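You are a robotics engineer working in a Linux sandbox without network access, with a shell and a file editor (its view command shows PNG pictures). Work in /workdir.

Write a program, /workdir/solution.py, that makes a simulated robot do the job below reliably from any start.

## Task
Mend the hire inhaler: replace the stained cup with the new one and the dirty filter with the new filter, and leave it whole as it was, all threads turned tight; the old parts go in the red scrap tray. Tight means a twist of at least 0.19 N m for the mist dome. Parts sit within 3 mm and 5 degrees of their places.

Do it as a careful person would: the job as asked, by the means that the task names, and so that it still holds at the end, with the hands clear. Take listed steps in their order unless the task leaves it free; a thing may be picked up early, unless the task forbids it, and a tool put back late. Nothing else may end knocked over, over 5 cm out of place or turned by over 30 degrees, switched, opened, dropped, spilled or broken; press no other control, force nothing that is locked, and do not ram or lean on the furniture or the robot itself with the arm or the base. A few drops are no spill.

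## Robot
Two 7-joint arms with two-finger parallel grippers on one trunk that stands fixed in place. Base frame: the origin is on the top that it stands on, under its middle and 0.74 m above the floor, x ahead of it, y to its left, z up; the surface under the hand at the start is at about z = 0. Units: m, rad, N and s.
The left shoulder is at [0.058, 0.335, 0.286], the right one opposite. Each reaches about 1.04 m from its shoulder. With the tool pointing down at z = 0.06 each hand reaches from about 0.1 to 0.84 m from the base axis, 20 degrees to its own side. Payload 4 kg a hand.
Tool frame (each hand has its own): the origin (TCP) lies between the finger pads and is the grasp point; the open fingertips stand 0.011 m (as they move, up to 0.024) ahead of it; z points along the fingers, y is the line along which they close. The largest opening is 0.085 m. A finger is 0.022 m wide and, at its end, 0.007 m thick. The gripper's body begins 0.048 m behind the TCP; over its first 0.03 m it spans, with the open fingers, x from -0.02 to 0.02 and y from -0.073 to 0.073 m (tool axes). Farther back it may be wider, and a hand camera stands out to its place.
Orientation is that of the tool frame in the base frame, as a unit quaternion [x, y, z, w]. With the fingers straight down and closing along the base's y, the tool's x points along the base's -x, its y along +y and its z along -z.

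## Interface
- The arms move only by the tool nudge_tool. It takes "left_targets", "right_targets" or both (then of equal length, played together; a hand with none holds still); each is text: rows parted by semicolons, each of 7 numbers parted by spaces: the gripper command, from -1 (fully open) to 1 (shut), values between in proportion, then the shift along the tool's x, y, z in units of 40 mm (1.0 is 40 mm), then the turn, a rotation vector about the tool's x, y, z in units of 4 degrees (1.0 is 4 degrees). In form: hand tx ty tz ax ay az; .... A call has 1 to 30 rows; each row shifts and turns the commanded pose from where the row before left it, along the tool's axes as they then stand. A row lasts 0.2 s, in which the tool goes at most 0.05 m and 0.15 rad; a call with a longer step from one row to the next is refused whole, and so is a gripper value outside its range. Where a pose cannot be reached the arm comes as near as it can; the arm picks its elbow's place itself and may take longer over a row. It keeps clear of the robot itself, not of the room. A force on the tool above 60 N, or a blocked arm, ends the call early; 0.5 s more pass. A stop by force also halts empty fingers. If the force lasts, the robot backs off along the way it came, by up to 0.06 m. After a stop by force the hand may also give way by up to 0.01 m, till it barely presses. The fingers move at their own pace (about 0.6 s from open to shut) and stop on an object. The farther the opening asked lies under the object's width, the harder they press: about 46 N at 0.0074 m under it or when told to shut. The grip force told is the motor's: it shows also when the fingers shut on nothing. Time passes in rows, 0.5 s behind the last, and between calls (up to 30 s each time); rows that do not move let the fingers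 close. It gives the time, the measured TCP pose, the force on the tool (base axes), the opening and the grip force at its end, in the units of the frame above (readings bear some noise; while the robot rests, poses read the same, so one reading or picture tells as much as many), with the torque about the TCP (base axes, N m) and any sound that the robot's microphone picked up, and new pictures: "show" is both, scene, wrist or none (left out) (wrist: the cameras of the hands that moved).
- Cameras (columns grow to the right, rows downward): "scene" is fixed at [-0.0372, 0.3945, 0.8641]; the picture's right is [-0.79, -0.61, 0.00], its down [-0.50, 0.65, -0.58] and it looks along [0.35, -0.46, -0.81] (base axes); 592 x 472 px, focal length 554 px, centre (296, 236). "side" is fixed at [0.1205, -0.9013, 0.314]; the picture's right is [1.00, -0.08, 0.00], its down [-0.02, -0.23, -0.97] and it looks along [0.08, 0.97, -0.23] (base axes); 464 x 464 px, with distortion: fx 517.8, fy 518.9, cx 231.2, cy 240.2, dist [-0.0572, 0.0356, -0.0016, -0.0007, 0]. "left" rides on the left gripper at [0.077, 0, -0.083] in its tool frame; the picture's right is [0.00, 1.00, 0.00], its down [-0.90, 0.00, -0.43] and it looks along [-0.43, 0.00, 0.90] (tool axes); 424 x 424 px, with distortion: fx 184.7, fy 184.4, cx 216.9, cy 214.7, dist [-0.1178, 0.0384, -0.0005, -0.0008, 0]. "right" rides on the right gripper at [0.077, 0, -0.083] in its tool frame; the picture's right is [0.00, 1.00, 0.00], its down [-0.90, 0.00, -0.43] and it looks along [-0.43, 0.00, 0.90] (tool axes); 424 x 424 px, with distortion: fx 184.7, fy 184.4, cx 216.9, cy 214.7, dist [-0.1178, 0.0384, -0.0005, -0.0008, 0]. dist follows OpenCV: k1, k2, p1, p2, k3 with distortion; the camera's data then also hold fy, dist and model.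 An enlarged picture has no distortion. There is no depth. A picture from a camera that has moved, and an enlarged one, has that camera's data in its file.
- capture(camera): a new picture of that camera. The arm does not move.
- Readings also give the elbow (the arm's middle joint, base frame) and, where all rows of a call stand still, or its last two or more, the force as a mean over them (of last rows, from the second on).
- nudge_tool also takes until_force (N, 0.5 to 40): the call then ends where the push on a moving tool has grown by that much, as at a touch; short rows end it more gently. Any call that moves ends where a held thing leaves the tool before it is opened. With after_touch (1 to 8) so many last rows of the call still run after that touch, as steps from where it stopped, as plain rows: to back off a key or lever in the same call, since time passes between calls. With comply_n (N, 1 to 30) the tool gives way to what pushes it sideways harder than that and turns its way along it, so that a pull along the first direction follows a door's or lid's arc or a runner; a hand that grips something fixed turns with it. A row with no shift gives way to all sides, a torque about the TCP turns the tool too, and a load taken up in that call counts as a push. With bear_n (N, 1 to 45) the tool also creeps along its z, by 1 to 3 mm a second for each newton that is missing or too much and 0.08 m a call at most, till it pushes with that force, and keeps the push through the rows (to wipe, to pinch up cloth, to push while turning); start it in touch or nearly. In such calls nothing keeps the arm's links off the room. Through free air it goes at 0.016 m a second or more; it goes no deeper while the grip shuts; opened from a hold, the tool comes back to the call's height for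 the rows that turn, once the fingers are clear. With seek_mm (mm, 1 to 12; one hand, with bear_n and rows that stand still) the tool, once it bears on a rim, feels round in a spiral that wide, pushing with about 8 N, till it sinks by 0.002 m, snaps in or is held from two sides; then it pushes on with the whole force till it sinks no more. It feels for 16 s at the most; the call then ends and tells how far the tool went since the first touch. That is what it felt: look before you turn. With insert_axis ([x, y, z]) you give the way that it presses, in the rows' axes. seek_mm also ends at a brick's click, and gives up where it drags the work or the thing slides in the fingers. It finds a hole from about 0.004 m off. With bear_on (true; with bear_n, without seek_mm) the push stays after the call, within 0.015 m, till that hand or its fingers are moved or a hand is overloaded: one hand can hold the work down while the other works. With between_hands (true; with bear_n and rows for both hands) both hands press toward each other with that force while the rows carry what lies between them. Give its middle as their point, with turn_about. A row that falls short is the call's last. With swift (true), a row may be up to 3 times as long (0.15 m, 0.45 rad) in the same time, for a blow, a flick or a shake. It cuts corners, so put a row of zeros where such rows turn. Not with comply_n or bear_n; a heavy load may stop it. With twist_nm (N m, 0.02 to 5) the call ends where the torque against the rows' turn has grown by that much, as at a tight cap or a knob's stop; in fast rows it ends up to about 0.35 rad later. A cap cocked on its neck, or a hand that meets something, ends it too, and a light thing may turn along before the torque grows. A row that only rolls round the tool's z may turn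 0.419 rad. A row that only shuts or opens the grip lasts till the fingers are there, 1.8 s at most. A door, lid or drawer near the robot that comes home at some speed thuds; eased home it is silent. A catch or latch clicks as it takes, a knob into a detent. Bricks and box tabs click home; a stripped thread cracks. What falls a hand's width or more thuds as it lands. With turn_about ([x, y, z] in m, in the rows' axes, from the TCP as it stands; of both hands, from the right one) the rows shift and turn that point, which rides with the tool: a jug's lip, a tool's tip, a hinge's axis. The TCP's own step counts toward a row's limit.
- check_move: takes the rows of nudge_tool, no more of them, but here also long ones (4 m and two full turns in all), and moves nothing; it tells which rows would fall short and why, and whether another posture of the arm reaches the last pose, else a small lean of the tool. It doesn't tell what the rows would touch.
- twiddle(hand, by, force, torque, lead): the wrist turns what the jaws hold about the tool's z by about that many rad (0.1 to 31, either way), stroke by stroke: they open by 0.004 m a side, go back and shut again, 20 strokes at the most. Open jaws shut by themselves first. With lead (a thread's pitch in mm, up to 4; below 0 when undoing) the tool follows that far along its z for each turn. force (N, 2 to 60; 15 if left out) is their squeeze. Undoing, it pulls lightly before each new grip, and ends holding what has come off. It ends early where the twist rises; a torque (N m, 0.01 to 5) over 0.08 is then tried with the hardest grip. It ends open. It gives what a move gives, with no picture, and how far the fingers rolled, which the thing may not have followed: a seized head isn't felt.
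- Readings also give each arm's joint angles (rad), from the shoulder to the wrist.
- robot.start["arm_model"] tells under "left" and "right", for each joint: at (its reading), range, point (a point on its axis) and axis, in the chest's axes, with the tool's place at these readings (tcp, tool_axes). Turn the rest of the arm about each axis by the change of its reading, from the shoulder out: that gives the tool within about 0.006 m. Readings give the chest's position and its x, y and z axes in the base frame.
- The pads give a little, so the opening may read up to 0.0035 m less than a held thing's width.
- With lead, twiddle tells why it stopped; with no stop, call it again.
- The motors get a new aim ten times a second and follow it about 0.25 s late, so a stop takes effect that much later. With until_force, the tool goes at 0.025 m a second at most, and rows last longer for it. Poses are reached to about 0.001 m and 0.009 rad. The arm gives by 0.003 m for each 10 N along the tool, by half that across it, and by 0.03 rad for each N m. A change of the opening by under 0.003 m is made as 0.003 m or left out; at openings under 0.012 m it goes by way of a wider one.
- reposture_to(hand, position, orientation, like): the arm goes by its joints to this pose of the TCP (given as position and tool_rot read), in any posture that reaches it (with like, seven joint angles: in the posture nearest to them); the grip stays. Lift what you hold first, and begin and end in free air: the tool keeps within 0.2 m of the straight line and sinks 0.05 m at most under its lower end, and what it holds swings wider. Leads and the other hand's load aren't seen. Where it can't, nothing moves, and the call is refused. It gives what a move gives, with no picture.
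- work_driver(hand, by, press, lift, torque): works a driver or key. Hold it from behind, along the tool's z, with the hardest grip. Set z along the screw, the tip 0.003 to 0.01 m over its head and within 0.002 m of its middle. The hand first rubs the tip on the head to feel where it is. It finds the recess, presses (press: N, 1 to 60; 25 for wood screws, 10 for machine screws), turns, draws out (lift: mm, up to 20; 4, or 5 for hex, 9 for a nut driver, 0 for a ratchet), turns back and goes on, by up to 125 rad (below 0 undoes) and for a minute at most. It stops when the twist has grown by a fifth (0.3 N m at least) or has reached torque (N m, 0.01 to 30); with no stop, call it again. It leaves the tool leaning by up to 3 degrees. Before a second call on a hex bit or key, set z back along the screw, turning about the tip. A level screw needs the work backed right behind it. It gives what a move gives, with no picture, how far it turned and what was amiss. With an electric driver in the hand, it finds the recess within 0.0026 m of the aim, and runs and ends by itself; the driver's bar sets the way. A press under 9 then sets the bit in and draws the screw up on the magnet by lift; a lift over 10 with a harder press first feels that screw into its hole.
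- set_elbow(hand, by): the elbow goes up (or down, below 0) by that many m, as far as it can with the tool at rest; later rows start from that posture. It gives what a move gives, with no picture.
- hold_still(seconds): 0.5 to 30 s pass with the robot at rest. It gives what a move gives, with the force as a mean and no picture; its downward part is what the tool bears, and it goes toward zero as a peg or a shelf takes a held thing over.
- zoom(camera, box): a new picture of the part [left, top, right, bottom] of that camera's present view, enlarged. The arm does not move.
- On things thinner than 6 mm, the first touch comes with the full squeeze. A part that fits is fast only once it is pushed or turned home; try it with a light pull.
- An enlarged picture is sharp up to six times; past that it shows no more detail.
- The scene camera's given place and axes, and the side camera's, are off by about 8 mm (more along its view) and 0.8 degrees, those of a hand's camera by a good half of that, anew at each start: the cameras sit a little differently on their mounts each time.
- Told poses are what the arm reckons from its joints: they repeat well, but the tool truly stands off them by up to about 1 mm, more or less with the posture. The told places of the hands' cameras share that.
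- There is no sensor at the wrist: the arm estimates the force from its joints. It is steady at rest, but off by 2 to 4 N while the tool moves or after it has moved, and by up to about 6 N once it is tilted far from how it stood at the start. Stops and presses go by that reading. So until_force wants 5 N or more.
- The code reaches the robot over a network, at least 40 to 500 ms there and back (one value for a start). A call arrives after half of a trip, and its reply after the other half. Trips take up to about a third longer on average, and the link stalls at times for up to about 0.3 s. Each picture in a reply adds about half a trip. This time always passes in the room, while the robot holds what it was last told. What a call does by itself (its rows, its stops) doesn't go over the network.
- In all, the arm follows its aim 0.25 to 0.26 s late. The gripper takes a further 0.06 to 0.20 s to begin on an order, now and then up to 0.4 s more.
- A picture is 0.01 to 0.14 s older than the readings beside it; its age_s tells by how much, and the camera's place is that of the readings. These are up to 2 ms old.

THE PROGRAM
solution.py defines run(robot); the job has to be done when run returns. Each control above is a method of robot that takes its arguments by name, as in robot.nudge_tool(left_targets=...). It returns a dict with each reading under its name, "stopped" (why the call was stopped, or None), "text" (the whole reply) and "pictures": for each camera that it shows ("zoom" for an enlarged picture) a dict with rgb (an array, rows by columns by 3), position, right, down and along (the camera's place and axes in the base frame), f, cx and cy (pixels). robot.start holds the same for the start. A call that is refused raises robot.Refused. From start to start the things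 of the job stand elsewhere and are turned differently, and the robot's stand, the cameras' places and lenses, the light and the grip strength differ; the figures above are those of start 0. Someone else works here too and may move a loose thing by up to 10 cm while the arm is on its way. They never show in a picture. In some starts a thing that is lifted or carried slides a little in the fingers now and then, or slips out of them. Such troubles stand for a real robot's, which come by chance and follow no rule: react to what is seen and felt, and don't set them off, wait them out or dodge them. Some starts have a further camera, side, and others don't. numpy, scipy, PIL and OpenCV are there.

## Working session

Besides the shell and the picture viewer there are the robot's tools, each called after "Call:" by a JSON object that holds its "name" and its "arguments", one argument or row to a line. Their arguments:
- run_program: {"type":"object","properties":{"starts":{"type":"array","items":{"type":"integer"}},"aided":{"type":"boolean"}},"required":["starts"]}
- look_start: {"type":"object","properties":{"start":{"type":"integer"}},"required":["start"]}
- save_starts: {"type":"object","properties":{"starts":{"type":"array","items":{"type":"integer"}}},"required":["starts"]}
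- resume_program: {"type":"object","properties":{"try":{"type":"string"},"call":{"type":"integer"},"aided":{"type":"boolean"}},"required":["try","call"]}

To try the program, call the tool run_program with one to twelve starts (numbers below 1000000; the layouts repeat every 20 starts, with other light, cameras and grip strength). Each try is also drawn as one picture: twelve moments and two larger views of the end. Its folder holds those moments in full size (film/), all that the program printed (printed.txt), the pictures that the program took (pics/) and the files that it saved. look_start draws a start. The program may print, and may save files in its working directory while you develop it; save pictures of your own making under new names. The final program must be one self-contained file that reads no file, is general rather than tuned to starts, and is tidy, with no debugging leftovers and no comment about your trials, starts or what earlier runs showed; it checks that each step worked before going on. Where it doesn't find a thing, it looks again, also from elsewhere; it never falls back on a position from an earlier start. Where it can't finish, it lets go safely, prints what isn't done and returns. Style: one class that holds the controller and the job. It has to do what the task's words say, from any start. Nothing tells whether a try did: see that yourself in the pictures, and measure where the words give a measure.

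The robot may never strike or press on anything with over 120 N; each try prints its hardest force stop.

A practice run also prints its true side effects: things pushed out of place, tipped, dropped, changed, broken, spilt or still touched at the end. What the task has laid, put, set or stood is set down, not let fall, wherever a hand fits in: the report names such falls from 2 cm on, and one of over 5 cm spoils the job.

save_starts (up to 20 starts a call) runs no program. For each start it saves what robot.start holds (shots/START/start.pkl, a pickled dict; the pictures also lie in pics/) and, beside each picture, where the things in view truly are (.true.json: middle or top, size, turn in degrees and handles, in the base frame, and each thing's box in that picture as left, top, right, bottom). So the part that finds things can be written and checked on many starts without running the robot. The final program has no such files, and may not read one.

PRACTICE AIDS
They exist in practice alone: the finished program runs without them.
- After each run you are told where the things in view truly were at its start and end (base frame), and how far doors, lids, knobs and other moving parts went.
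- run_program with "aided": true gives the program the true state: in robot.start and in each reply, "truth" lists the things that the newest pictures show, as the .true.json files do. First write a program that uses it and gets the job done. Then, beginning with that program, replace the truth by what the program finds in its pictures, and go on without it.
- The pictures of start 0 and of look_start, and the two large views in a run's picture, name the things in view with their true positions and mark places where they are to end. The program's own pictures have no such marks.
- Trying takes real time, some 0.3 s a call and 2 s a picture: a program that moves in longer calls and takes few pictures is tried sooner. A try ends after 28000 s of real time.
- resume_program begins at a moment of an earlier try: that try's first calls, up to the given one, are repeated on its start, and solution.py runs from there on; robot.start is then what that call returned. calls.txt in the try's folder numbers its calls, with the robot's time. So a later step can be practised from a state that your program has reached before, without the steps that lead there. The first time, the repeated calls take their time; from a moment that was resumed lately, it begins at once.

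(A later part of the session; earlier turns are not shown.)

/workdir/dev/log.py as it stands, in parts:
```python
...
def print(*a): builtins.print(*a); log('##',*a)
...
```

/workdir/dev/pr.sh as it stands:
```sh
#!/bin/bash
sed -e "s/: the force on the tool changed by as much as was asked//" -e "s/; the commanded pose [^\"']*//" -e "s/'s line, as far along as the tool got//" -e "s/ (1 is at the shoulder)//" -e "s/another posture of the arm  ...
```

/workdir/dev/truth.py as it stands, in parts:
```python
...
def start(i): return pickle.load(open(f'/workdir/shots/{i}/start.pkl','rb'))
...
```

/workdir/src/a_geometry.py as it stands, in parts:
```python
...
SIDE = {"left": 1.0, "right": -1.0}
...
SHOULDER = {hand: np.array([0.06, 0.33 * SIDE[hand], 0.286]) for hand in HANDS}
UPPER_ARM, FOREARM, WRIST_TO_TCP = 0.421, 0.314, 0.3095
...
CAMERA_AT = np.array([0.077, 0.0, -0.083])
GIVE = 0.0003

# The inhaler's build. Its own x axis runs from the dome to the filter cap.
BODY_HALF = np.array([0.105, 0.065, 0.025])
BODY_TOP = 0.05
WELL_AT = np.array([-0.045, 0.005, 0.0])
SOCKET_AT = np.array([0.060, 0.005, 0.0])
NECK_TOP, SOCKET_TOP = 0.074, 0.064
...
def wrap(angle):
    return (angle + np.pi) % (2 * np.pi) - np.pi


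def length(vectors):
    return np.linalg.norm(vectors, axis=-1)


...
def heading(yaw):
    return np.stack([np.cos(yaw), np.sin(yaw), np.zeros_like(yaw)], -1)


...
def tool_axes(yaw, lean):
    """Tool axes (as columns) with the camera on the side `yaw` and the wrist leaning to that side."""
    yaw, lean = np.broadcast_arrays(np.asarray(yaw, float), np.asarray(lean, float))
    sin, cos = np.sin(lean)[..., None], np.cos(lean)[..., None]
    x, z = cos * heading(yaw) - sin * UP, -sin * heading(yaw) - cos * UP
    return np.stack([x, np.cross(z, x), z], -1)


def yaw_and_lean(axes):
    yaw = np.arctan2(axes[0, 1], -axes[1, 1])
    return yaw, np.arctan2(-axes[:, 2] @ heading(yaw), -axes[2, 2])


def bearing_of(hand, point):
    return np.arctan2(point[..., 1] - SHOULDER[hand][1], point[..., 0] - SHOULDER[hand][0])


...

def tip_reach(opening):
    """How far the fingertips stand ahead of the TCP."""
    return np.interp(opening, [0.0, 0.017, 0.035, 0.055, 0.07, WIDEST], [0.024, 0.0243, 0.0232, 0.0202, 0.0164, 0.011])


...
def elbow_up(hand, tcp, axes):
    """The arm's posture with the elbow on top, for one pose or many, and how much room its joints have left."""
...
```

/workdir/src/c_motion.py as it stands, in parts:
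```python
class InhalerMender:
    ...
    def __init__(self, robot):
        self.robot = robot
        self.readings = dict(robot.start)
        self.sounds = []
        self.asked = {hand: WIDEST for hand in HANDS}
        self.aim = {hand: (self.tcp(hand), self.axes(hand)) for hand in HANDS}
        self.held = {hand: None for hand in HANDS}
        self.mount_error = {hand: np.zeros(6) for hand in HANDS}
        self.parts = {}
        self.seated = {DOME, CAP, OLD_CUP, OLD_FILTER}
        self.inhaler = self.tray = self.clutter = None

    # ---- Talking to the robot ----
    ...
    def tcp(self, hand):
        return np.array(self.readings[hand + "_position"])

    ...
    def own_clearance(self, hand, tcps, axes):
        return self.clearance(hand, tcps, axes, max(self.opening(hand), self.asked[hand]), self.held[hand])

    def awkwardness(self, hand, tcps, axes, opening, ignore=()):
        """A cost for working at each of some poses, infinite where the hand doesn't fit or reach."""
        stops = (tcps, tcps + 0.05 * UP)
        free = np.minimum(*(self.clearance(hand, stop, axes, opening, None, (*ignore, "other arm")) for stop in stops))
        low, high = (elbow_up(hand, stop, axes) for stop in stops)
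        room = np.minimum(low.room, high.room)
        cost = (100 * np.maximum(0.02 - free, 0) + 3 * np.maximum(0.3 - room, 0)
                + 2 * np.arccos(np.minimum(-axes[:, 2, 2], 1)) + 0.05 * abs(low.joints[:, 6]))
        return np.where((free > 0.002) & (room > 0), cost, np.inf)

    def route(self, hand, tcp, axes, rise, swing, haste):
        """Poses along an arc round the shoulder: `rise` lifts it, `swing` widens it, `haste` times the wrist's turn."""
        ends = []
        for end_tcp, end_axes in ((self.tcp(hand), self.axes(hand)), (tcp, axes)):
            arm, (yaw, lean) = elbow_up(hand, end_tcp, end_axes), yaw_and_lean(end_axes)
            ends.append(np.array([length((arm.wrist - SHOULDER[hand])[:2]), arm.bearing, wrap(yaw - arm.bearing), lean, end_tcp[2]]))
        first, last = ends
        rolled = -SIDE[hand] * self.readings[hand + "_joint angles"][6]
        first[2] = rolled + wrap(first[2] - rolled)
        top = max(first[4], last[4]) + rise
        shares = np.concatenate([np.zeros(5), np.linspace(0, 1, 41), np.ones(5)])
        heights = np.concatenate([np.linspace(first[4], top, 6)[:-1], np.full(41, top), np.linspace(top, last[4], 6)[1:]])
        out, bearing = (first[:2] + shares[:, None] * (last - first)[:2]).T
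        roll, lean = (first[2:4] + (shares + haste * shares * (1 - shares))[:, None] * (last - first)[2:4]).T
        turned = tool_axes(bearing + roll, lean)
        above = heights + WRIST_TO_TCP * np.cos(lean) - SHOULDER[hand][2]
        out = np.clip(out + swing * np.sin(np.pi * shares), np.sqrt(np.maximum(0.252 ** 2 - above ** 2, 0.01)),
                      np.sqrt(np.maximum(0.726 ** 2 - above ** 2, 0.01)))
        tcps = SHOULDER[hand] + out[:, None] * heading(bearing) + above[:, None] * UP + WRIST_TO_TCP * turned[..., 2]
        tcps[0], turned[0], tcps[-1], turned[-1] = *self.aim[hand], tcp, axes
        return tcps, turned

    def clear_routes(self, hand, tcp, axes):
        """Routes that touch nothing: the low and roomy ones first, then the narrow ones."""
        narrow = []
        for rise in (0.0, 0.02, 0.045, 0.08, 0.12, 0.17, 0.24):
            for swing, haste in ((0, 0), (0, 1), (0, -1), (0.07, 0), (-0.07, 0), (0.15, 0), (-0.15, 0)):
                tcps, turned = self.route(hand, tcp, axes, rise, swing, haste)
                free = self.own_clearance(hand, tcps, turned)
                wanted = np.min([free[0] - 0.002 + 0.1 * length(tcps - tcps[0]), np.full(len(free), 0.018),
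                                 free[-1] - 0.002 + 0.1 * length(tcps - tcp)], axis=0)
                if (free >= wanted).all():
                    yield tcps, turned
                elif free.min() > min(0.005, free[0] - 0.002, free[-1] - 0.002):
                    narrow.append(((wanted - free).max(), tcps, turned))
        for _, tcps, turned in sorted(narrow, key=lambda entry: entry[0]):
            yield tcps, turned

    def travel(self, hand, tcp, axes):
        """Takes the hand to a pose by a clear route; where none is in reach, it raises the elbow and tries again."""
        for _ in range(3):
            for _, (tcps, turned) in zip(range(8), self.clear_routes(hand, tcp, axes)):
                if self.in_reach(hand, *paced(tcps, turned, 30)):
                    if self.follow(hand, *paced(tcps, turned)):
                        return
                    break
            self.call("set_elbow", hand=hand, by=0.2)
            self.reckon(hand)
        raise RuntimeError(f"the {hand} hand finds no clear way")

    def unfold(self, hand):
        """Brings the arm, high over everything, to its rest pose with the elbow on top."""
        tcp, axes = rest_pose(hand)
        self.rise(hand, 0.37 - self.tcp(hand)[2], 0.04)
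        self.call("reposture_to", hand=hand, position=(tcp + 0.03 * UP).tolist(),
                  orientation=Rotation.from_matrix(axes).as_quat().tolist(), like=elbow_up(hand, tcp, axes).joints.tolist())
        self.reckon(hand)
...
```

View /workdir/start0/pics/000_scene.png

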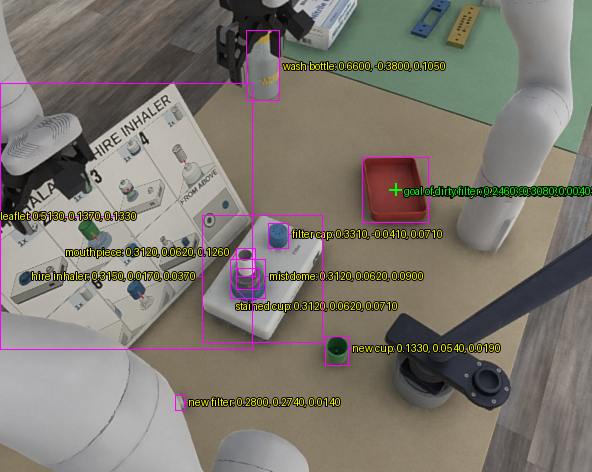

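```bash
cd /workdir && W=220 dev/pr.sh runs/020_start21/log.txt | sed -n '118,180p' | grep -v picture
```

```text
   inhand stained cup [0.0006 0.0003 0.    ] 1
135 scrap/lift/lift/rise t=218 l p=[0.3298 0.1109 0.1338] y=-39.9 l=-0.1 F=[1.3, 1.6, 0.8] T=-0.03 o=0.0348 gf=17.6 q=[0.5, 0.4, -0.3, 2.1, 0.1, 0.7, -0.1]  
137 scrap/peer/travel t=223 l p=[ 0.2631 -0.1345  0.0908] y=-120.0 l=-0.1 F=[-0.9, 1.1, -0.7] T=0.17 o=0.0348 gf=18.5 q=[0.8, 0.8, -0.6, 1.6, 0.5, 0.9, 0.5]  
   inhand stained cup [-0.0006 -0.0011 -0.0006] 1
141 scrap/set_down/travel t=226 l p=[ 0.2246 -0.1999  0.0915] y=-120.0 l=-0.2 F=[-0.7, 2.0, 0.2] T=0.12 o=0.0348 gf=18.5 q=[1.0, 0.9, -0.5, 1.4, 0.5, 1.0, 0.5]  
142 scrap/set_down t=226 l p=[ 0.2245 -0.2007  0.0834] y=-120.0 l=-0.2 F=[0.3, 0.8, 2.6] T=0.15 o=0.0348 gf=18.1 q=[1.0, 0.9, -0.5, 1.4, 0.5, 1.0, 0.5]  
143 scrap/set_down/lower t=229 l p=[ 0.225  -0.2008  0.0511] y=-120.0 l=-0.2 F=[-0.2, 2.5, 5.9] T=0.04 o=0.0348 gf=17.9 q=[1.0, 0.9, -0.5, 1.4, 0.5, 0.9, 0.5] {uf: 6} 
144 scrap/set_down/lower/ease t=230 l p=[ 0.2252 -0.2006  0.0511] y=-120.0 l=-0.2 F=[-0.7, 0.3, 1.9] T=0.07 o=0.0348 gf=18.2 q=[1.0, 0.9, -0.5, 1.4, 0.5, 0.9, 0.5]  
145 scrap/set_down/release/set_jaws t=231 l p=[ 0.2253 -0.2004  0.0499] y=-120.0 l=0.3 F=[-0.9, -0.3, 0.6] T=0.04 o=0.0493 gf=0.2 q=[1.0, 0.9, -0.5, 1.4, 0.5, 0.9, 0.5]  
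146 scrap/set_down/release/rise t=233 l p=[ 0.2247 -0.2002  0.0841] y=-119.9 l=0.2 F=[0.4, 1.3, 1.6] T=-0.17 o=0.0493 gf=0.0 q=[1.0, 0.9, -0.5, 1.4, 0.5, 1.0, 0.5]  
148 scrap/peer/travel t=235 l p=[ 0.2627 -0.1343  0.0886] y=-120.0 l=0.1 F=[-1.3, 0.4, -0.6] T=-0.05 o=0.0493 gf=0.0 q=[0.8, 0.8, -0.5, 1.6, 0.5, 0.9, 0.5]  
   truth {'name': 'stained cup', 'centre': [0.226, -0.201, 0.023], 'yaw': -169.0, 'tilt': 0, 'foot_top_z': [0.004, 0.042]}
152 take_cap_off/aim_at/withdraw/travel t=243 l p=[0.4975 0.3894 0.3402] y=-5.3 l=0.2 F=[-0.7, 0.0, 0.1] T=-0.05 o=0.0493 gf=0.0 q=[-0.2, 0.3, -0.1, 1.4, 0.0, 1.5, 0.2]  
153 take_cap_off/aim_at/withdraw/travel t=245 l p=[0.4196 0.5494 0.3404] y=31.3 l=0.2 F=[-1.6, -1.1, -0.1] T=0.09 o=0.0493 gf=0.0 q=[-0.4, 0.3, 0.2, 1.4, -0.0, 1.4, 0.0]  
155 take_cap_off/aim_at/peer/travel t=252 r p=[0.2858 0.0835 0.1867] y=-59.9 l=14.9 F=[-0.2, -2.6, 0.9] T=-0.17 o=0.0475 gf=0.1 q=[0.7, 0.5, -0.3, 1.7, -0.1, 0.8, -1.9]  
156 take_cap_off/aim_at/peer/travel t=253 r p=[0.286  0.0834 0.1546] y=-59.9 l=14.9 F=[0.2, -1.0, 0.0] T=0.0 o=0.0475 gf=0.1 q=[0.7, 0.5, -0.3, 1.8, -0.1, 0.8, -1.9]  
   truth {'name': 'filter cap', 'centre': [0.331, 0.006, 0.071], 'yaw': -90.0, 'tilt': 0, 'foot_top_z': [0.055, 0.086]}
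160 take_cap_off/grasp/travel t=256 r p=[0.3333 0.002  0.1318] y=-59.9 l=14.9 F=[1.1, -1.1, 0.2] T=0.05 o=0.0475 gf=0.0 q=[0.5, 0.5, -0.3, 1.9, -0.1, 0.7, -1.7]  
161 take_cap_off/grasp t=257 r p=[0.3339 0.0027 0.1168] y=-59.9 l=14.9 F=[0.1, -2.0, 1.3] T=-0.02 o=0.0475 gf=0.1 q=[0.5, 0.5, -0.3, 1.9, -0.1, 0.7, -1.7]  
163 take_cap_off/grasp/lower t=260 r p=[0.3336 0.0021 0.0851] y=-59.9 l=14.9 F=[0.5, -0.7, 1.2] T=-0.01 o=0.0475 gf=0.1 q=[0.5, 0.6, -0.3, 1.9, -0.1, 0.6, -1.7] {uf: 7} 
164 take_cap_off/grasp/lower/ease t=261 r p=[0.3338 0.0022 0.0855] y=-59.9 l=14.9 F=[0.6, -0.8, 1.3] T=-0.01 o=0.0475 gf=0.0 q=[0.5, 0.6, -0.3, 1.9, -0.1, 0.6, -1.7]  
165 take_cap_off/grasp/set_jaws t=262 r p=[0.3339 0.0023 0.0856] y=-59.9 l=14.9 F=[1.5, -0.5, 1.6] T=-0.05 o=0.0341 gf=37.7 q=[0.5, 0.6, -0.3, 1.9, -0.1, 0.6, -1.7]  
166 take_cap_off/set_jaws t=264 l p=[0.4199 0.5491 0.3405] y=31.4 l=0.2 F=[-1.7, -1.4, 0.4] T=0.1 o=0.0 gf=30.6 q=[-0.4, 0.3, 0.2, 1.4, -0.0, 1.4, 0.0]  
167    check take_cap_off/travel/in_reach ['left hand would fall short: row 8, 10 (row 8: joint 6 at its end; short by 0.023 m and 0.052 rad; OTHER POSTURE)']
168    check take_cap_off/travel/in_reach ['left hand would fall short: row 7, 8 (row 7: joint 6 at its end; short by 0.02 m and 0.087 rad; OTHER POSTURE)']
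169    check take_cap_off/travel/in_reach ['left hand would fall short: row 11 (row 11: joint 6 at its end; short by 0.012 m and 0.035 rad; OTHER POSTURE)']
170    check take_cap_off/travel/in_reach ['left hand would fall short: row 7, 8, 9 (row 7: joint 6 at its end; short by 0.028 m and 0.087 rad; OTHER POSTURE)']
171    check take_cap_off/travel/in_reach ['left hand would fall short: row 11 (row 11: joint 6 at its end; short by 0.035 m and 0.07 rad; OTHER POSTURE)']
172    check take_cap_off/travel/in_reach ['left hand would fall short: row 6, 7, 8, 10 (row 6: joint 6 at its end; short by 0.011 m and 0.035 rad; OTHER POSTURE)']
173    check take_cap_off/travel/in_reach ['left hand would fall short: row 12 (row 12: joint 6 at its end; short by 0.038 m and 0.07 rad; OTHER POSTURE)']
174    check take_cap_off/travel/in_reach ['left hand would fall short: row 6, 7, 8, 9 (row 6: joint 6 at its end; short by 0.024 m and 0.017 rad; OTHER POSTURE)']
175 take_cap_off/travel t=267 l p=[0.4199 0.5491 0.3405] y=31.4 l=0.2 F=[-1.6, -1.4, 0.4] T=0.09 o=0.0 gf=30.2 q=[-0.4, 0.3, 0.2, 1.4, -0.0, 1.4, 0.0] {'by': 0.2} ['left hand out of reach, approached as far as the arm ca
176    check take_cap_off/travel/in_reach ['left hand would fall short: row 8, 10 (row 8: joint 6 at its end; short by 0.011 m and 0.035 rad; OTHER POSTURE)']
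177    check take_cap_off/travel/in_reach ['left hand would fall short: row 7, 8 (row 7: joint 6 at its end; short by 0.011 m and 0.052 rad; OTHER POSTURE)']
178    check take_cap_off/travel/in_reach ['left hand would fall short: row 11 (row 11: joint 6 at its end; short by 0.012 m and 0.035 rad; OTHER POSTURE)']
179    check take_cap_off/travel/in_reach ['left hand would fall short: row 7, 8, 9 (row 7: joint 6 at its end; short by 0.012 m and 0.052 rad; OTHER POSTURE)']
181 take_cap_off/travel t=273 l p=[0.3263 0.3764 0.512 ] y=48.5 l=9.5 F=[1.4, 1.9, -0.3] T=-0.08 o=0.0 gf=30.4 q=[-1.3, 0.1, -1.2, 1.2, 0.0, 2.1, -0.8]  ['left hand out of reach, approached as far as the arm can: row 14 
182 take_cap_off/travel t=274 l p=[0.3263 0.3764 0.512 ] y=48.5 l=9.5 F=[1.5, 1.9, -0.3] T=-0.08 o=0.0 gf=30.4 q=[-1.3, 0.1, -1.2, 1.2, 0.0, 2.1, -0.8] {'by': 0.2} ['left hand out of reach, approached as far as the arm c
183    check take_cap_off/travel/in_reach ['left hand would fall short: row 1 (row 1: joint 6 at its end; short by 0.005 m and 0.017 rad; OTHER POSTURE)']
184    check take_cap_off/travel/in_reach ['left hand would fall short: row 2 (row 2: joint 6 at its end; short by 0.015 m and 0.07 rad; OTHER POSTURE)']
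185    check take_cap_off/travel/in_reach ['left hand would fall short: row 3 (row 3: joint 6 at its end; short by 0.019 m and 0.035 rad; OTHER POSTURE)']
186    check take_cap_off/travel/in_reach ['left hand would fall short: row 3 (row 3: joint 6 at its end; short by 0.02 m and 0.052 rad; OTHER POSTURE)']
187    check take_cap_off/travel/in_reach ['left hand would fall short: row 1 (row 1: joint 6 at its end; short by 0.005 m and 0.017 rad; OTHER POSTURE)']
188    check take_cap_off/travel/in_reach ['left hand would fall short: row 3, 4, 5 (row 3: joint 6 at its end; short by 0.02 m and 0.052 rad; OTHER POSTURE)']
189    check take_cap_off/travel/in_reach ['left hand would fall short: row 2 (row 2: joint 6 at its end; short by 0.009 m and 0.035 rad; OTHER POSTURE)']
190    check take_cap_off/travel/in_reach ['left hand would fall short: row 1, 2 (row 1: joint 6 at its end; short by 0.011 m and 0.017 rad; OTHER POSTURE)']
191 take_cap_off/travel t=277 l p=[0.3262 0.3764 0.512 ] y=48.5 l=9.5 F=[1.5, 1.9, -0.3] T=-0.08 o=0.0 gf=30.2 q=[-1.3, 0.1, -1.2, 1.2, 0.0, 2.1, -0.8] {'by': 0.2} ['left hand out of reach, approached as far as the arm c
## Trouble: the left hand finds no clear way.
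192 let_go/ease t=278 r p=[0.3339 0.0023 0.0856] y=-59.9 l=14.9 F=[1.7, -0.7, 1.5] T=-0.05 o=0.0341 gf=38.5 q=[0.5, 0.6, -0.3, 1.9, -0.1, 0.6, -1.7]  
193 let_go/release/set_jaws t=279 r p=[0.3334 0.0028 0.0857] y=-59.9 l=14.9 F=[1.8, -1.3, 1.6] T=-0.1 o=0.0469 gf=0.1 q=[0.5, 0.6, -0.3, 1.9, -0.1, 0.6, -1.7]  
194 let_go/release/rise t=281 r p=[0.3331 0.002  0.1282] y=-59.9 l=14.9 F=[1.8, -2.2, -0.5] T=-0.31 o=0.0469 gf=0.1 q=[0.5, 0.5, -0.3, 1.9, -0.2, 0.7, -1.7]  
196 take_cap_off/aim_at/withdraw/travel t=286 l p=[0.4186 0.5504 0.3396] y=31.5 l=0.1 F=[-0.1, 1.0, 1.9] T=0.27 o=0.0 gf=30.1 q=[-0.9, 0.3, -0.5, 1.4, 0.1, 1.4, -0.1]  
197 take_cap_off/aim_at/withdraw/unfold/rise t=287 l p=[0.4184 0.5494 0.3702] y=31.5 l=0.0 F=[0.7, 0.5, -0.3] T=-0.03 o=0.0 gf=31.2 q=[-0.9, 0.3, -0.5, 1.3, 0.1, 1.5, -0.1]  
198 take_cap_off/aim_at/withdraw/unfold t=289 l p=[0.4179 0.5495 0.3701] y=31.5 l=0.2 F=[-0.3, 1.5, 0.6] T=-0.02 o=0.0 gf=30.6 q=[-0.5, 0.3, 0.0, 1.4, -0.0, 1.5, 0.0]  
199 take_cap_off/aim_at/withdraw/unfold t=290 l p=[0.4177 0.5494 0.3402] y=31.5 l=-0.2 F=[-1.3, 1.4, 0.5] T=0.1 o=0.0 gf=30.5 q=[-0.5, 0.3, 0.0, 1.4, -0.0, 1.4, 0.0]  
201 take_cap_off/aim_at/peer/travel t=292 r p=[0.2871 0.0842 0.156 ] y=-59.9 l=14.8 F=[0.2, -2.0, 0.0] T=-0.38 o=0.0469 gf=0.1 q=[0.7, 0.5, -0.3, 1.8, -0.1, 0.8, -1.9]  
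```

```bash
cd /workdir && W=220 dev/pr.sh runs/020_start21/log.txt | sed -n '378,404p' | grep -v picture
```

```text
   inhand filter cap [-0.0016 -0.0002  0.0001] 0
408 take_cap_off/park/set_down/travel t=448 r p=[ 0.363  -0.1377  0.0689] y=30.1 l=14.9 F=[-1.6, 0.8, 1.7] T=-0.21 o=0.0341 gf=38.0 q=[0.2, 0.7, -0.5, 1.9, 0.4, 1.0, -0.4]  
409 take_cap_off/park/set_down t=449 r p=[ 0.3638 -0.1375  0.0616] y=30.0 l=14.9 F=[-1.4, 0.3, 0.5] T=-0.36 o=0.0341 gf=37.8 q=[0.2, 0.7, -0.5, 1.9, 0.4, 0.9, -0.4]  
410 take_cap_off/park/set_down/lower t=452 r p=[ 0.3629 -0.1375  0.0292] y=30.0 l=14.9 F=[-2.1, 2.0, 0.6] T=-0.19 o=0.0341 gf=37.3 q=[0.2, 0.8, -0.5, 1.9, 0.4, 0.9, -0.4] {uf: 6} ["stopped in row 10 (right hand)"]
411 take_cap_off/park/set_down/lower/gives_way t=453 r p=[ 0.363  -0.1376  0.0291] y=30.0 l=14.9 F=[-3.4, 0.9, 7.9] T=-0.2 o=0.0341 gf=37.5 q=[0.2, 0.8, -0.5, 1.9, 0.4, 0.8, -0.4]  
412 take_cap_off/park/set_down/lower/ease t=454 r p=[ 0.3631 -0.1376  0.0292] y=30.0 l=14.9 F=[-2.0, 1.7, 0.5] T=-0.2 o=0.0341 gf=37.3 q=[0.2, 0.8, -0.5, 1.9, 0.4, 0.9, -0.4]  
413 take_cap_off/park/set_down/release/set_jaws t=455 r p=[ 0.3631 -0.1376  0.0291] y=30.0 l=14.9 F=[-2.1, 1.9, 0.1] T=-0.2 o=0.0469 gf=0.1 q=[0.2, 0.8, -0.5, 1.9, 0.4, 0.9, -0.4]  
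414 take_cap_off/park/set_down/release/rise t=456 r p=[ 0.3632 -0.1377  0.073 ] y=30.0 l=14.8 F=[-1.6, -0.4, -1.6] T=-0.37 o=0.0469 gf=0.2 q=[0.2, 0.7, -0.5, 1.8, 0.4, 1.0, -0.4]  
416 fit/take_for_seat/aim_at/peer/travel t=462 r p=[0.1696 0.3097 0.0944] y=-39.8 l=15.1 F=[1.8, -1.7, 0.2] T=-0.31 o=0.0499 gf=0.0 q=[1.2, 0.9, -0.2, 1.1, -0.0, 1.0, -2.0]  
   truth {'name': 'new cup', 'centre': [0.159, 0.318, 0.019], 'yaw': 54.0, 'tilt': 0, 'foot_top_z': [0.0, 0.038]}
420 fit/take_for_seat/grasp/travel t=464 r p=[0.1629 0.3154 0.0842] y=-40.2 l=15.1 F=[-0.4, 0.0, 0.0] T=-0.3 o=0.0499 gf=0.1 q=[1.2, 1.0, -0.2, 1.1, -0.0, 1.0, -2.0]  
421 fit/take_for_seat/grasp t=465 r p=[0.1618 0.3158 0.069 ] y=-40.2 l=15.1 F=[0.0, -1.0, 1.5] T=-0.23 o=0.0499 gf=0.1 q=[1.2, 1.0, -0.2, 1.1, -0.0, 0.9, -2.0]  
423 fit/take_for_seat/grasp/lower t=467 r p=[0.1619 0.3148 0.049 ] y=-40.2 l=15.1 F=[0.1, -1.4, 1.4] T=-0.15 o=0.0495 gf=0.1 q=[1.2, 1.0, -0.2, 1.2, -0.1, 0.9, -2.0] {uf: 7} 
424 fit/take_for_seat/grasp/lower/ease t=468 r p=[0.1619 0.315  0.0494] y=-40.4 l=15.0 F=[0.3, -1.3, 1.3] T=-0.16 o=0.0495 gf=0.1 q=[1.2, 1.0, -0.2, 1.2, -0.1, 0.9, -2.0]  
425 fit/take_for_seat/grasp/set_jaws t=469 r p=[0.162  0.3154 0.0496] y=-39.9 l=15.1 F=[0.1, -2.2, 3.6] T=-0.18 o=0.0356 gf=18.6 q=[1.2, 1.0, -0.2, 1.1, -0.0, 0.9, -2.0]  
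   inhand new cup [ 0.0006  0.0008 -0.0002] 0
427 fit/lift/lift/rise t=470 r p=[0.1612 0.3152 0.0615] y=-39.9 l=14.9 F=[-0.8, -0.9, -1.3] T=-0.42 o=0.0356 gf=18.7 q=[1.2, 1.0, -0.2, 1.1, -0.1, 0.9, -2.0]  
428 fit/insert/peer/travel t=472 r p=[0.1617 0.3151 0.0605] y=-39.8 l=15.1 F=[-0.5, -1.0, -0.4] T=-0.32 o=0.0356 gf=18.2 q=[1.3, 1.0, 0.0, 1.2, -0.3, 0.9, -1.8] {'by': 0.2} ['right hand out of reach, approached as far as
429 fit/insert/peer/travel t=474 r p=[0.1618 0.3151 0.0604] y=-39.9 l=14.9 F=[-0.3, -1.1, -0.4] T=-0.31 o=0.0356 gf=18.4 q=[1.3, 1.0, 0.0, 1.1, -0.3, 0.9, -1.8] {'by': 0.2} ['right hand out of reach, approached as far as
430 fit/insert/peer/travel t=475 r p=[0.1618 0.3151 0.0604] y=-39.9 l=15.1 F=[-0.4, -1.0, -0.4] T=-0.32 o=0.0356 gf=18.2 q=[1.3, 1.0, 0.0, 1.1, -0.3, 0.9, -1.8] {'by': 0.2} ['right hand out of reach, approached as far as
## Trouble: the right hand finds no clear way.
431 let_go/park/peer/travel t=476 r p=[0.1618 0.3151 0.0604] y=-39.9 l=15.1 F=[-0.3, -1.0, -0.3] T=-0.31 o=0.0356 gf=18.9 q=[1.3, 1.0, 0.0, 1.1, -0.3, 0.9, -1.8] {'by': 0.2} ['right hand out of reach, approached as far a
432 let_go/park/peer/travel t=478 r p=[0.1618 0.3151 0.0604] y=-39.9 l=15.1 F=[-0.4, -1.0, -0.2] T=-0.31 o=0.0356 gf=18.3 q=[1.3, 1.0, 0.0, 1.1, -0.3, 0.9, -1.8] {'by': 0.2} ['right hand out of reach, approached as far a
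433 let_go/park/peer/travel t=479 r p=[0.1618 0.3151 0.0604] y=-39.9 l=15.1 F=[-0.5, -1.1, -0.2] T=-0.32 o=0.0356 gf=18.9 q=[1.3, 1.0, 0.0, 1.1, -0.3, 0.9, -1.8] {'by': 0.2} ['right hand out of reach, approached as far a
```

View /workdir/runs/020_start21/film.png

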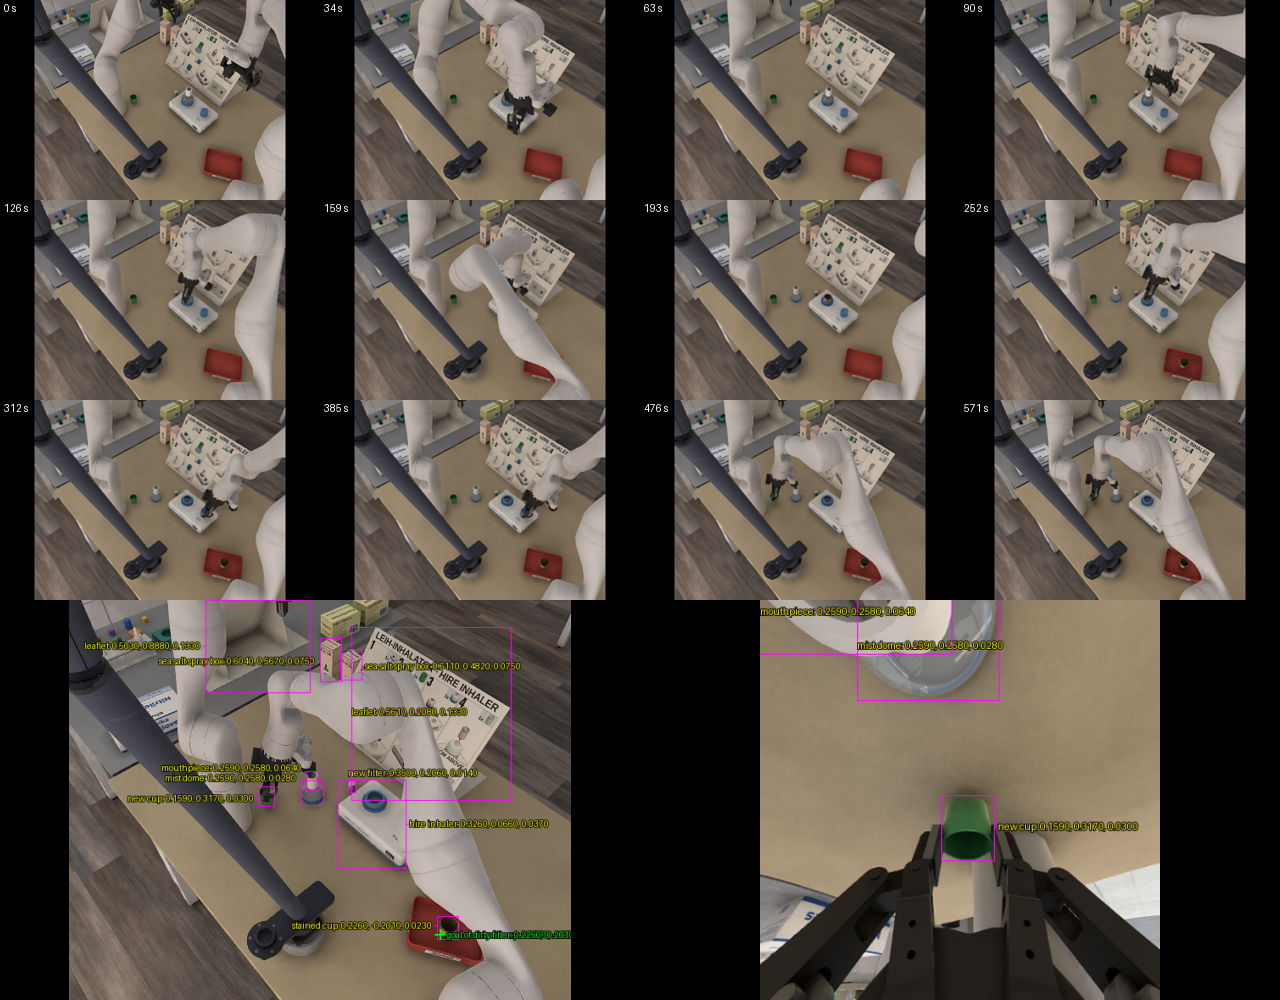

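```bash
cd /workdir && python3 - <<'E'
import re
p='src/c_motion.py'; s=open(p).read()
a=s.index('    def route(self, hand, tcp, axes, rise'); b=s.index('    def travel(self')
s=s[:a]+'''    def clear_routes(self, hand, tcp, axes):
        """Routes by way of two stops that touch nothing: the short and roomy ones first, then the narrow ones."""
        ends = np.array([stance_of(hand, self.tcp(hand), self.axes(hand)), stance_of(hand, tcp, axes)])
        rolled = -SIDE[hand] * self.readings[hand + "_joint angles"][6]
        ends[0, 2] = rolled + wrap(ends[0, 2] - rolled)
        end_tcps, end_axes = pose_of(hand, ends)
        end_free = self.own_clearance(hand, end_tcps, end_axes) - 0.002
        least_room = min(0.0, *elbow_up(hand, end_tcps, end_axes).room - 0.01)

        def passable(start, end, count, wanted):
            tcps, turned = pose_of(hand, np.linspace(start, end, count))
            wanted = np.minimum(wanted, (end_free + 0.1 * length(tcps[:, None] - end_tcps)).min(1))
            return elbow_up(hand, tcps, turned).room.min() > least_room and all(self.own_clearance(hand, tcps, turned) > wanted)

        stops = ends[:, None] + DETOURS
        leaving, arriving = pose_of(hand, stops)[0]
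        leg, lowest = leaving[:, None] - arriving, np.minimum.outer(leaving[:, 2], arriving[:, 2])
        detours = abs(DETOURS) @ [2, 1, 0.2, 0.5, 1]
        for wanted in (0.018, 0.005):
            costs = length(leg) + np.add.outer(detours, detours) + 20 * length(leg[..., :2]) * np.maximum(0.15 - lowest, 0)
            for _ in range(200):
                first, last = np.unravel_index(costs.argmin(), costs.shape)
                stances = np.array([ends[0], stops[0, first], stops[1, last], ends[1]])
                if costs[first, last] == np.inf:
                    break
                costs[first] += 0.02 if passable(*stances[:2], 12, wanted) else np.inf
                costs[:, last] += 0.02 if passable(*stances[2:], 12, wanted) else np.inf
                if costs[first, last] < np.inf and passable(*stances[1:3], 40, wanted):
                    tcps, turned = pose_of(hand, np.linspace(stances[:-1], stances[1:], 30, axis=1).reshape(-1, 5))
                    tcps[0], turned[0], tcps[-1], turned[-1] = *self.aim[hand], tcp, axes
                    yield tcps, turned
                costs[first, last] = np.inf

'''+s[b:]
s=s.replace('''                + 2 * np.arccos(np.minimum(-axes[:, 2, 2], 1)) + 0.05 * abs(low.joints[:, 6]))''','''                + 4 * np.maximum(length((tcps - SHOULDER[hand])[:, :2]) - 0.5, 0)
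                + 2 * np.arccos(np.minimum(-axes[:, 2, 2], 1)) + 0.05 * abs(low.joints[:, 6]))''')
open(p,'w').write(s)
p='src/a_geometry.py'; s=open(p).read()
s=s.replace('''def tip_reach(opening):''','''def stance_of(hand, tcp, axes):
    """A pose as the wrist's distance and bearing from the shoulder, the hand's roll and lean, and the TCP's height."""
    wrist, (yaw, lean) = tcp - WRIST_TO_TCP * axes[:, 2], yaw_and_lean(axes)
    bearing = bearing_of(hand, wrist)
    return np.array([length((wrist - SHOULDER[hand])[:2]), bearing, wrap(yaw - bearing), lean, tcp[2]])


def pose_of(hand, stances):
    out, bearing, roll, lean, height = np.moveaxis(stances, -1, 0)
    axes = tool_axes(bearing + roll, lean)
    tcps = SHOULDER[hand] + out[..., None] * heading(bearing) + WRIST_TO_TCP * axes[..., 2]
    tcps[..., 2] = height
    return tcps, axes


def tip_reach(opening):''')
s=s.replace('''GIVE = 0.0003
''','''GIVE = 0.0003

# Changes of stance by which a route may leave its start or come to its end: plain lifts, then a spread of others.
DETOURS = np.vstack([np.outer([0, 0.02, 0.04, 0.06, 0.09, 0.12, 0.16, 0.2, 0.25], [0, 0, 0, 0, 1]),
                     np.random.default_rng(0).uniform([-0.15, -0.4, -0.6, -0.25, 0], [0.15, 0.4, 0.6, 0.25, 0.25], (70, 5))
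                     * np.linspace([0.3, 0.3, 0, 0, 1], 1, 70)])
''')
open(p,'w').write(s)
p='src/c_motion.py'; s=open(p).read()
s=s.replace("        self.inhaler = self.tray = self.clutter = None\n","        self.inhaler = self.tray = self.clutter = self.last_seen = None\n")
open(p,'w').write(s)
E
grep -n "heard" runs/020_start21/log.txt | cut -c1-250; sed -n 1,5p runs/020_start21/calls.txt | cut -c1-200; python3 -c "
import pickle; s=pickle.load(open('shots/0/start.pkl','rb')); print(list(s))"
```

```text
361:389 take_cap_off/pull t=425 r p=[0.3309 0.0014 0.0887] y=-90.2 l=15.0 F=[1.2, -2.1, 1.3] T=[0.5, 0.01, -0.2] o=0.0341 gf=37.8 q=[0.6, 0.5, -0.2, 2.1, -0.3, 0.4, -2.1]  ['heard: pop']
1 1.0 s nudge_tool
2 9.2 s reposture_to
3 10.4 s nudge_tool
4 11.5 s nudge_tool
5 19.2 s reposture_to
['stopped', 'text', 't', 'left_position', 'left_tool_rot', 'left_ft_force', 'left_torque', 'left_opening', 'left_gripper_force', 'left_joint angles', 'left_elbow', 'right_position', 'right_tool_rot', 'right_ft_force', 'right_torque', 'right_opening', 'right_gripper_force', 'right_joint angles', 'right_elbow', 'chest position', 'chest axes', 'pictures', 'arm_model']
```

```bash
cd /workdir && W=200 dev/pr.sh runs/020_start21/log.txt | sed -n '352,376p' | grep -v picture
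```

```text
379 take_cap_off/set_jaws t=406 l p=[0.4177 0.5494 0.3397] y=31.5 l=-0.3 F=[-1.1, 1.7, 0.8] T=0.12 o=0.0 gf=30.9 q=[-0.5, 0.3, 0.0, 1.5, -0.0, 1.4, 0.0]  
381 take_cap_off/travel t=413 l p=[0.3417 0.1174 0.1341] y=39.8 l=35.3 F=[-0.8, 2.4, 1.0] T=0.3 o=0.0 gf=30.9 q=[0.1, 0.6, -0.2, 1.9, -0.4, 1.1, -0.7]  
382 take_cap_off t=414 l p=[0.3417 0.0566 0.0987] y=39.8 l=35.2 F=[-1.8, 4.4, 1.0] T=0.52 o=0.0 gf=30.5 q=[0.2, 0.7, -0.2, 1.8, -0.5, 1.0, -0.8]  
383 take_cap_off/lower t=416 l p=[0.3414 0.0573 0.0781] y=39.9 l=35.2 F=[1.0, 1.0, 1.4] T=0.15 o=0.0 gf=30.6 q=[0.2, 0.8, -0.2, 1.8, -0.5, 0.9, -0.7] {uf: 7} ["stopped in row 8 (left hand)"]
384 take_cap_off/lower/gives_way t=418 l p=[0.3415 0.0572 0.078 ] y=39.9 l=35.3 F=[0.4, 1.8, 8.1] T=0.15 o=0.0 gf=28.0 q=[0.2, 0.8, -0.2, 1.8, -0.5, 0.9, -0.7]  
385 take_cap_off/lower/ease t=419 l p=[0.3415 0.0571 0.0781] y=40.0 l=35.3 F=[1.1, 0.4, 1.1] T=0.15 o=0.0 gf=27.6 q=[0.2, 0.8, -0.2, 1.8, -0.5, 0.9, -0.7]  
386 take_cap_off t=421 l p=[0.3417 0.0573 0.078 ] y=39.8 l=35.6 F=[-2.1, 5.5, 34.1] T=0.22 o=0.0 gf=27.9 q=[0.2, 0.8, -0.2, 1.8, -0.5, 0.9, -0.7] {'bear_n': 35, 'bear_on': True} 
387 take_cap_off/pull t=422 r p=[0.3318 0.0019 0.0844] y=-90.3 l=14.9 F=[1.7, -1.6, -8.6] T=-0.16 o=0.0341 gf=37.1 q=[0.6, 0.5, -0.2, 2.1, -0.3, 0.4, -2.1]  
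388 take_cap_off/pull t=423 r p=[0.3318 0.0019 0.0844] y=-90.3 l=14.9 F=[1.8, -2.7, -12.5] T=-0.16 o=0.0341 gf=37.7 q=[0.6, 0.5, -0.2, 2.1, -0.3, 0.4, -2.1]  
389 take_cap_off/pull t=425 r p=[0.3309 0.0014 0.0887] y=-90.2 l=15.0 F=[1.2, -2.1, 1.3] T=-0.2 o=0.0341 gf=37.8 q=[0.6, 0.5, -0.2, 2.1, -0.3, 0.4, -2.1]  ['heard: pop']
   inhand filter cap [-0.0004 -0.     -0.0001] 0
391 take_cap_off/lift/lift/rise t=428 r p=[0.3317 0.0013 0.1276] y=-90.2 l=14.9 F=[0.1, -2.2, -1.2] T=-0.37 o=0.0341 gf=37.8 q=[0.6, 0.4, -0.1, 2.0, -0.3, 0.5, -2.1]  
392 take_cap_off/rise t=430 l p=[0.3413 0.0573 0.0991] y=40.3 l=35.2 F=[-0.2, 2.4, 0.0] T=0.08 o=0.0 gf=30.4 q=[0.2, 0.7, -0.2, 1.8, -0.5, 1.0, -0.8]  
393 take_cap_off t=431 l p=[0.3414 0.1165 0.1347] y=39.9 l=35.1 F=[1.5, 2.6, 2.5] T=0.09 o=0.0 gf=30.6 q=[0.1, 0.6, -0.2, 1.9, -0.4, 1.1, -0.7]  
394    check take_cap_off/withdraw/travel/in_reach ['left hand would fall short: row 12, 13, 14, 15, 16, 17, 18, 19, 21 (row 12: joint 6 at its end; short by 0.038 m and 0.017 rad; OTHER POSTURE)']
395    check take_cap_off/withdraw/travel/in_reach ['left hand would fall short: row 11, 12, 13, 14, 15, 16, 17, 18, 23 (row 11: joint 6 at its end; short by 0.006 m and 0.0 rad; OTHER POSTURE)']
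396    check take_cap_off/withdraw/travel/in_reach ['left hand would fall short: row 11, 12, 13, 14, 15, 16, 17, 18, 19, 20, 21 (row 11: joint 6 at its end; short by 0.003 m and 0.0 rad; OTHER POSTURE
397    check take_cap_off/withdraw/travel/in_reach ['left hand would fall short: row 11, 12, 13, 14, 15, 16, 17, 18, 19, 20 (row 11: joint 6 at its end; short by 0.005 m and 0.0 rad; OTHER POSTURE)']
398    check take_cap_off/withdraw/travel/in_reach ['left hand would fall short: row 11, 12, 13, 14, 15, 16, 17, 18, 19, 20 (row 11: joint 6 at its end; short by 0.005 m and 0.0 rad; OTHER POSTURE)']
399    check take_cap_off/withdraw/travel/in_reach ['left hand would fall short: row 11, 12, 13, 14, 15, 16, 17, 18, 19, 20 (row 11: joint 6 at its end; short by 0.008 m and 0.0 rad; OTHER POSTURE)']
400    check take_cap_off/withdraw/travel/in_reach ['left hand would fall short: row 11, 12, 14, 16, 17, 18, 20 (row 11: joint 6 at its end; short by 0.026 m and 0.0 rad; OTHER POSTURE)']
402 take_cap_off/withdraw/travel t=440 l p=[0.4197 0.548  0.3408] y=31.4 l=-0.2 F=[0.0, 0.7, 1.6] T=0.19 o=0.0 gf=30.4 q=[-0.5, 0.3, 0.1, 1.4, -0.0, 1.4, 0.0]  
404 take_cap_off/park/peer/travel t=445 r p=[ 0.2831 -0.1843  0.0896] y=29.6 l=15.0 F=[-1.1, 0.9, 0.7] T=-0.22 o=0.0341 gf=37.4 q=[0.1, 0.5, -0.6, 2.1, 0.3, 0.8, -0.4]  
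```

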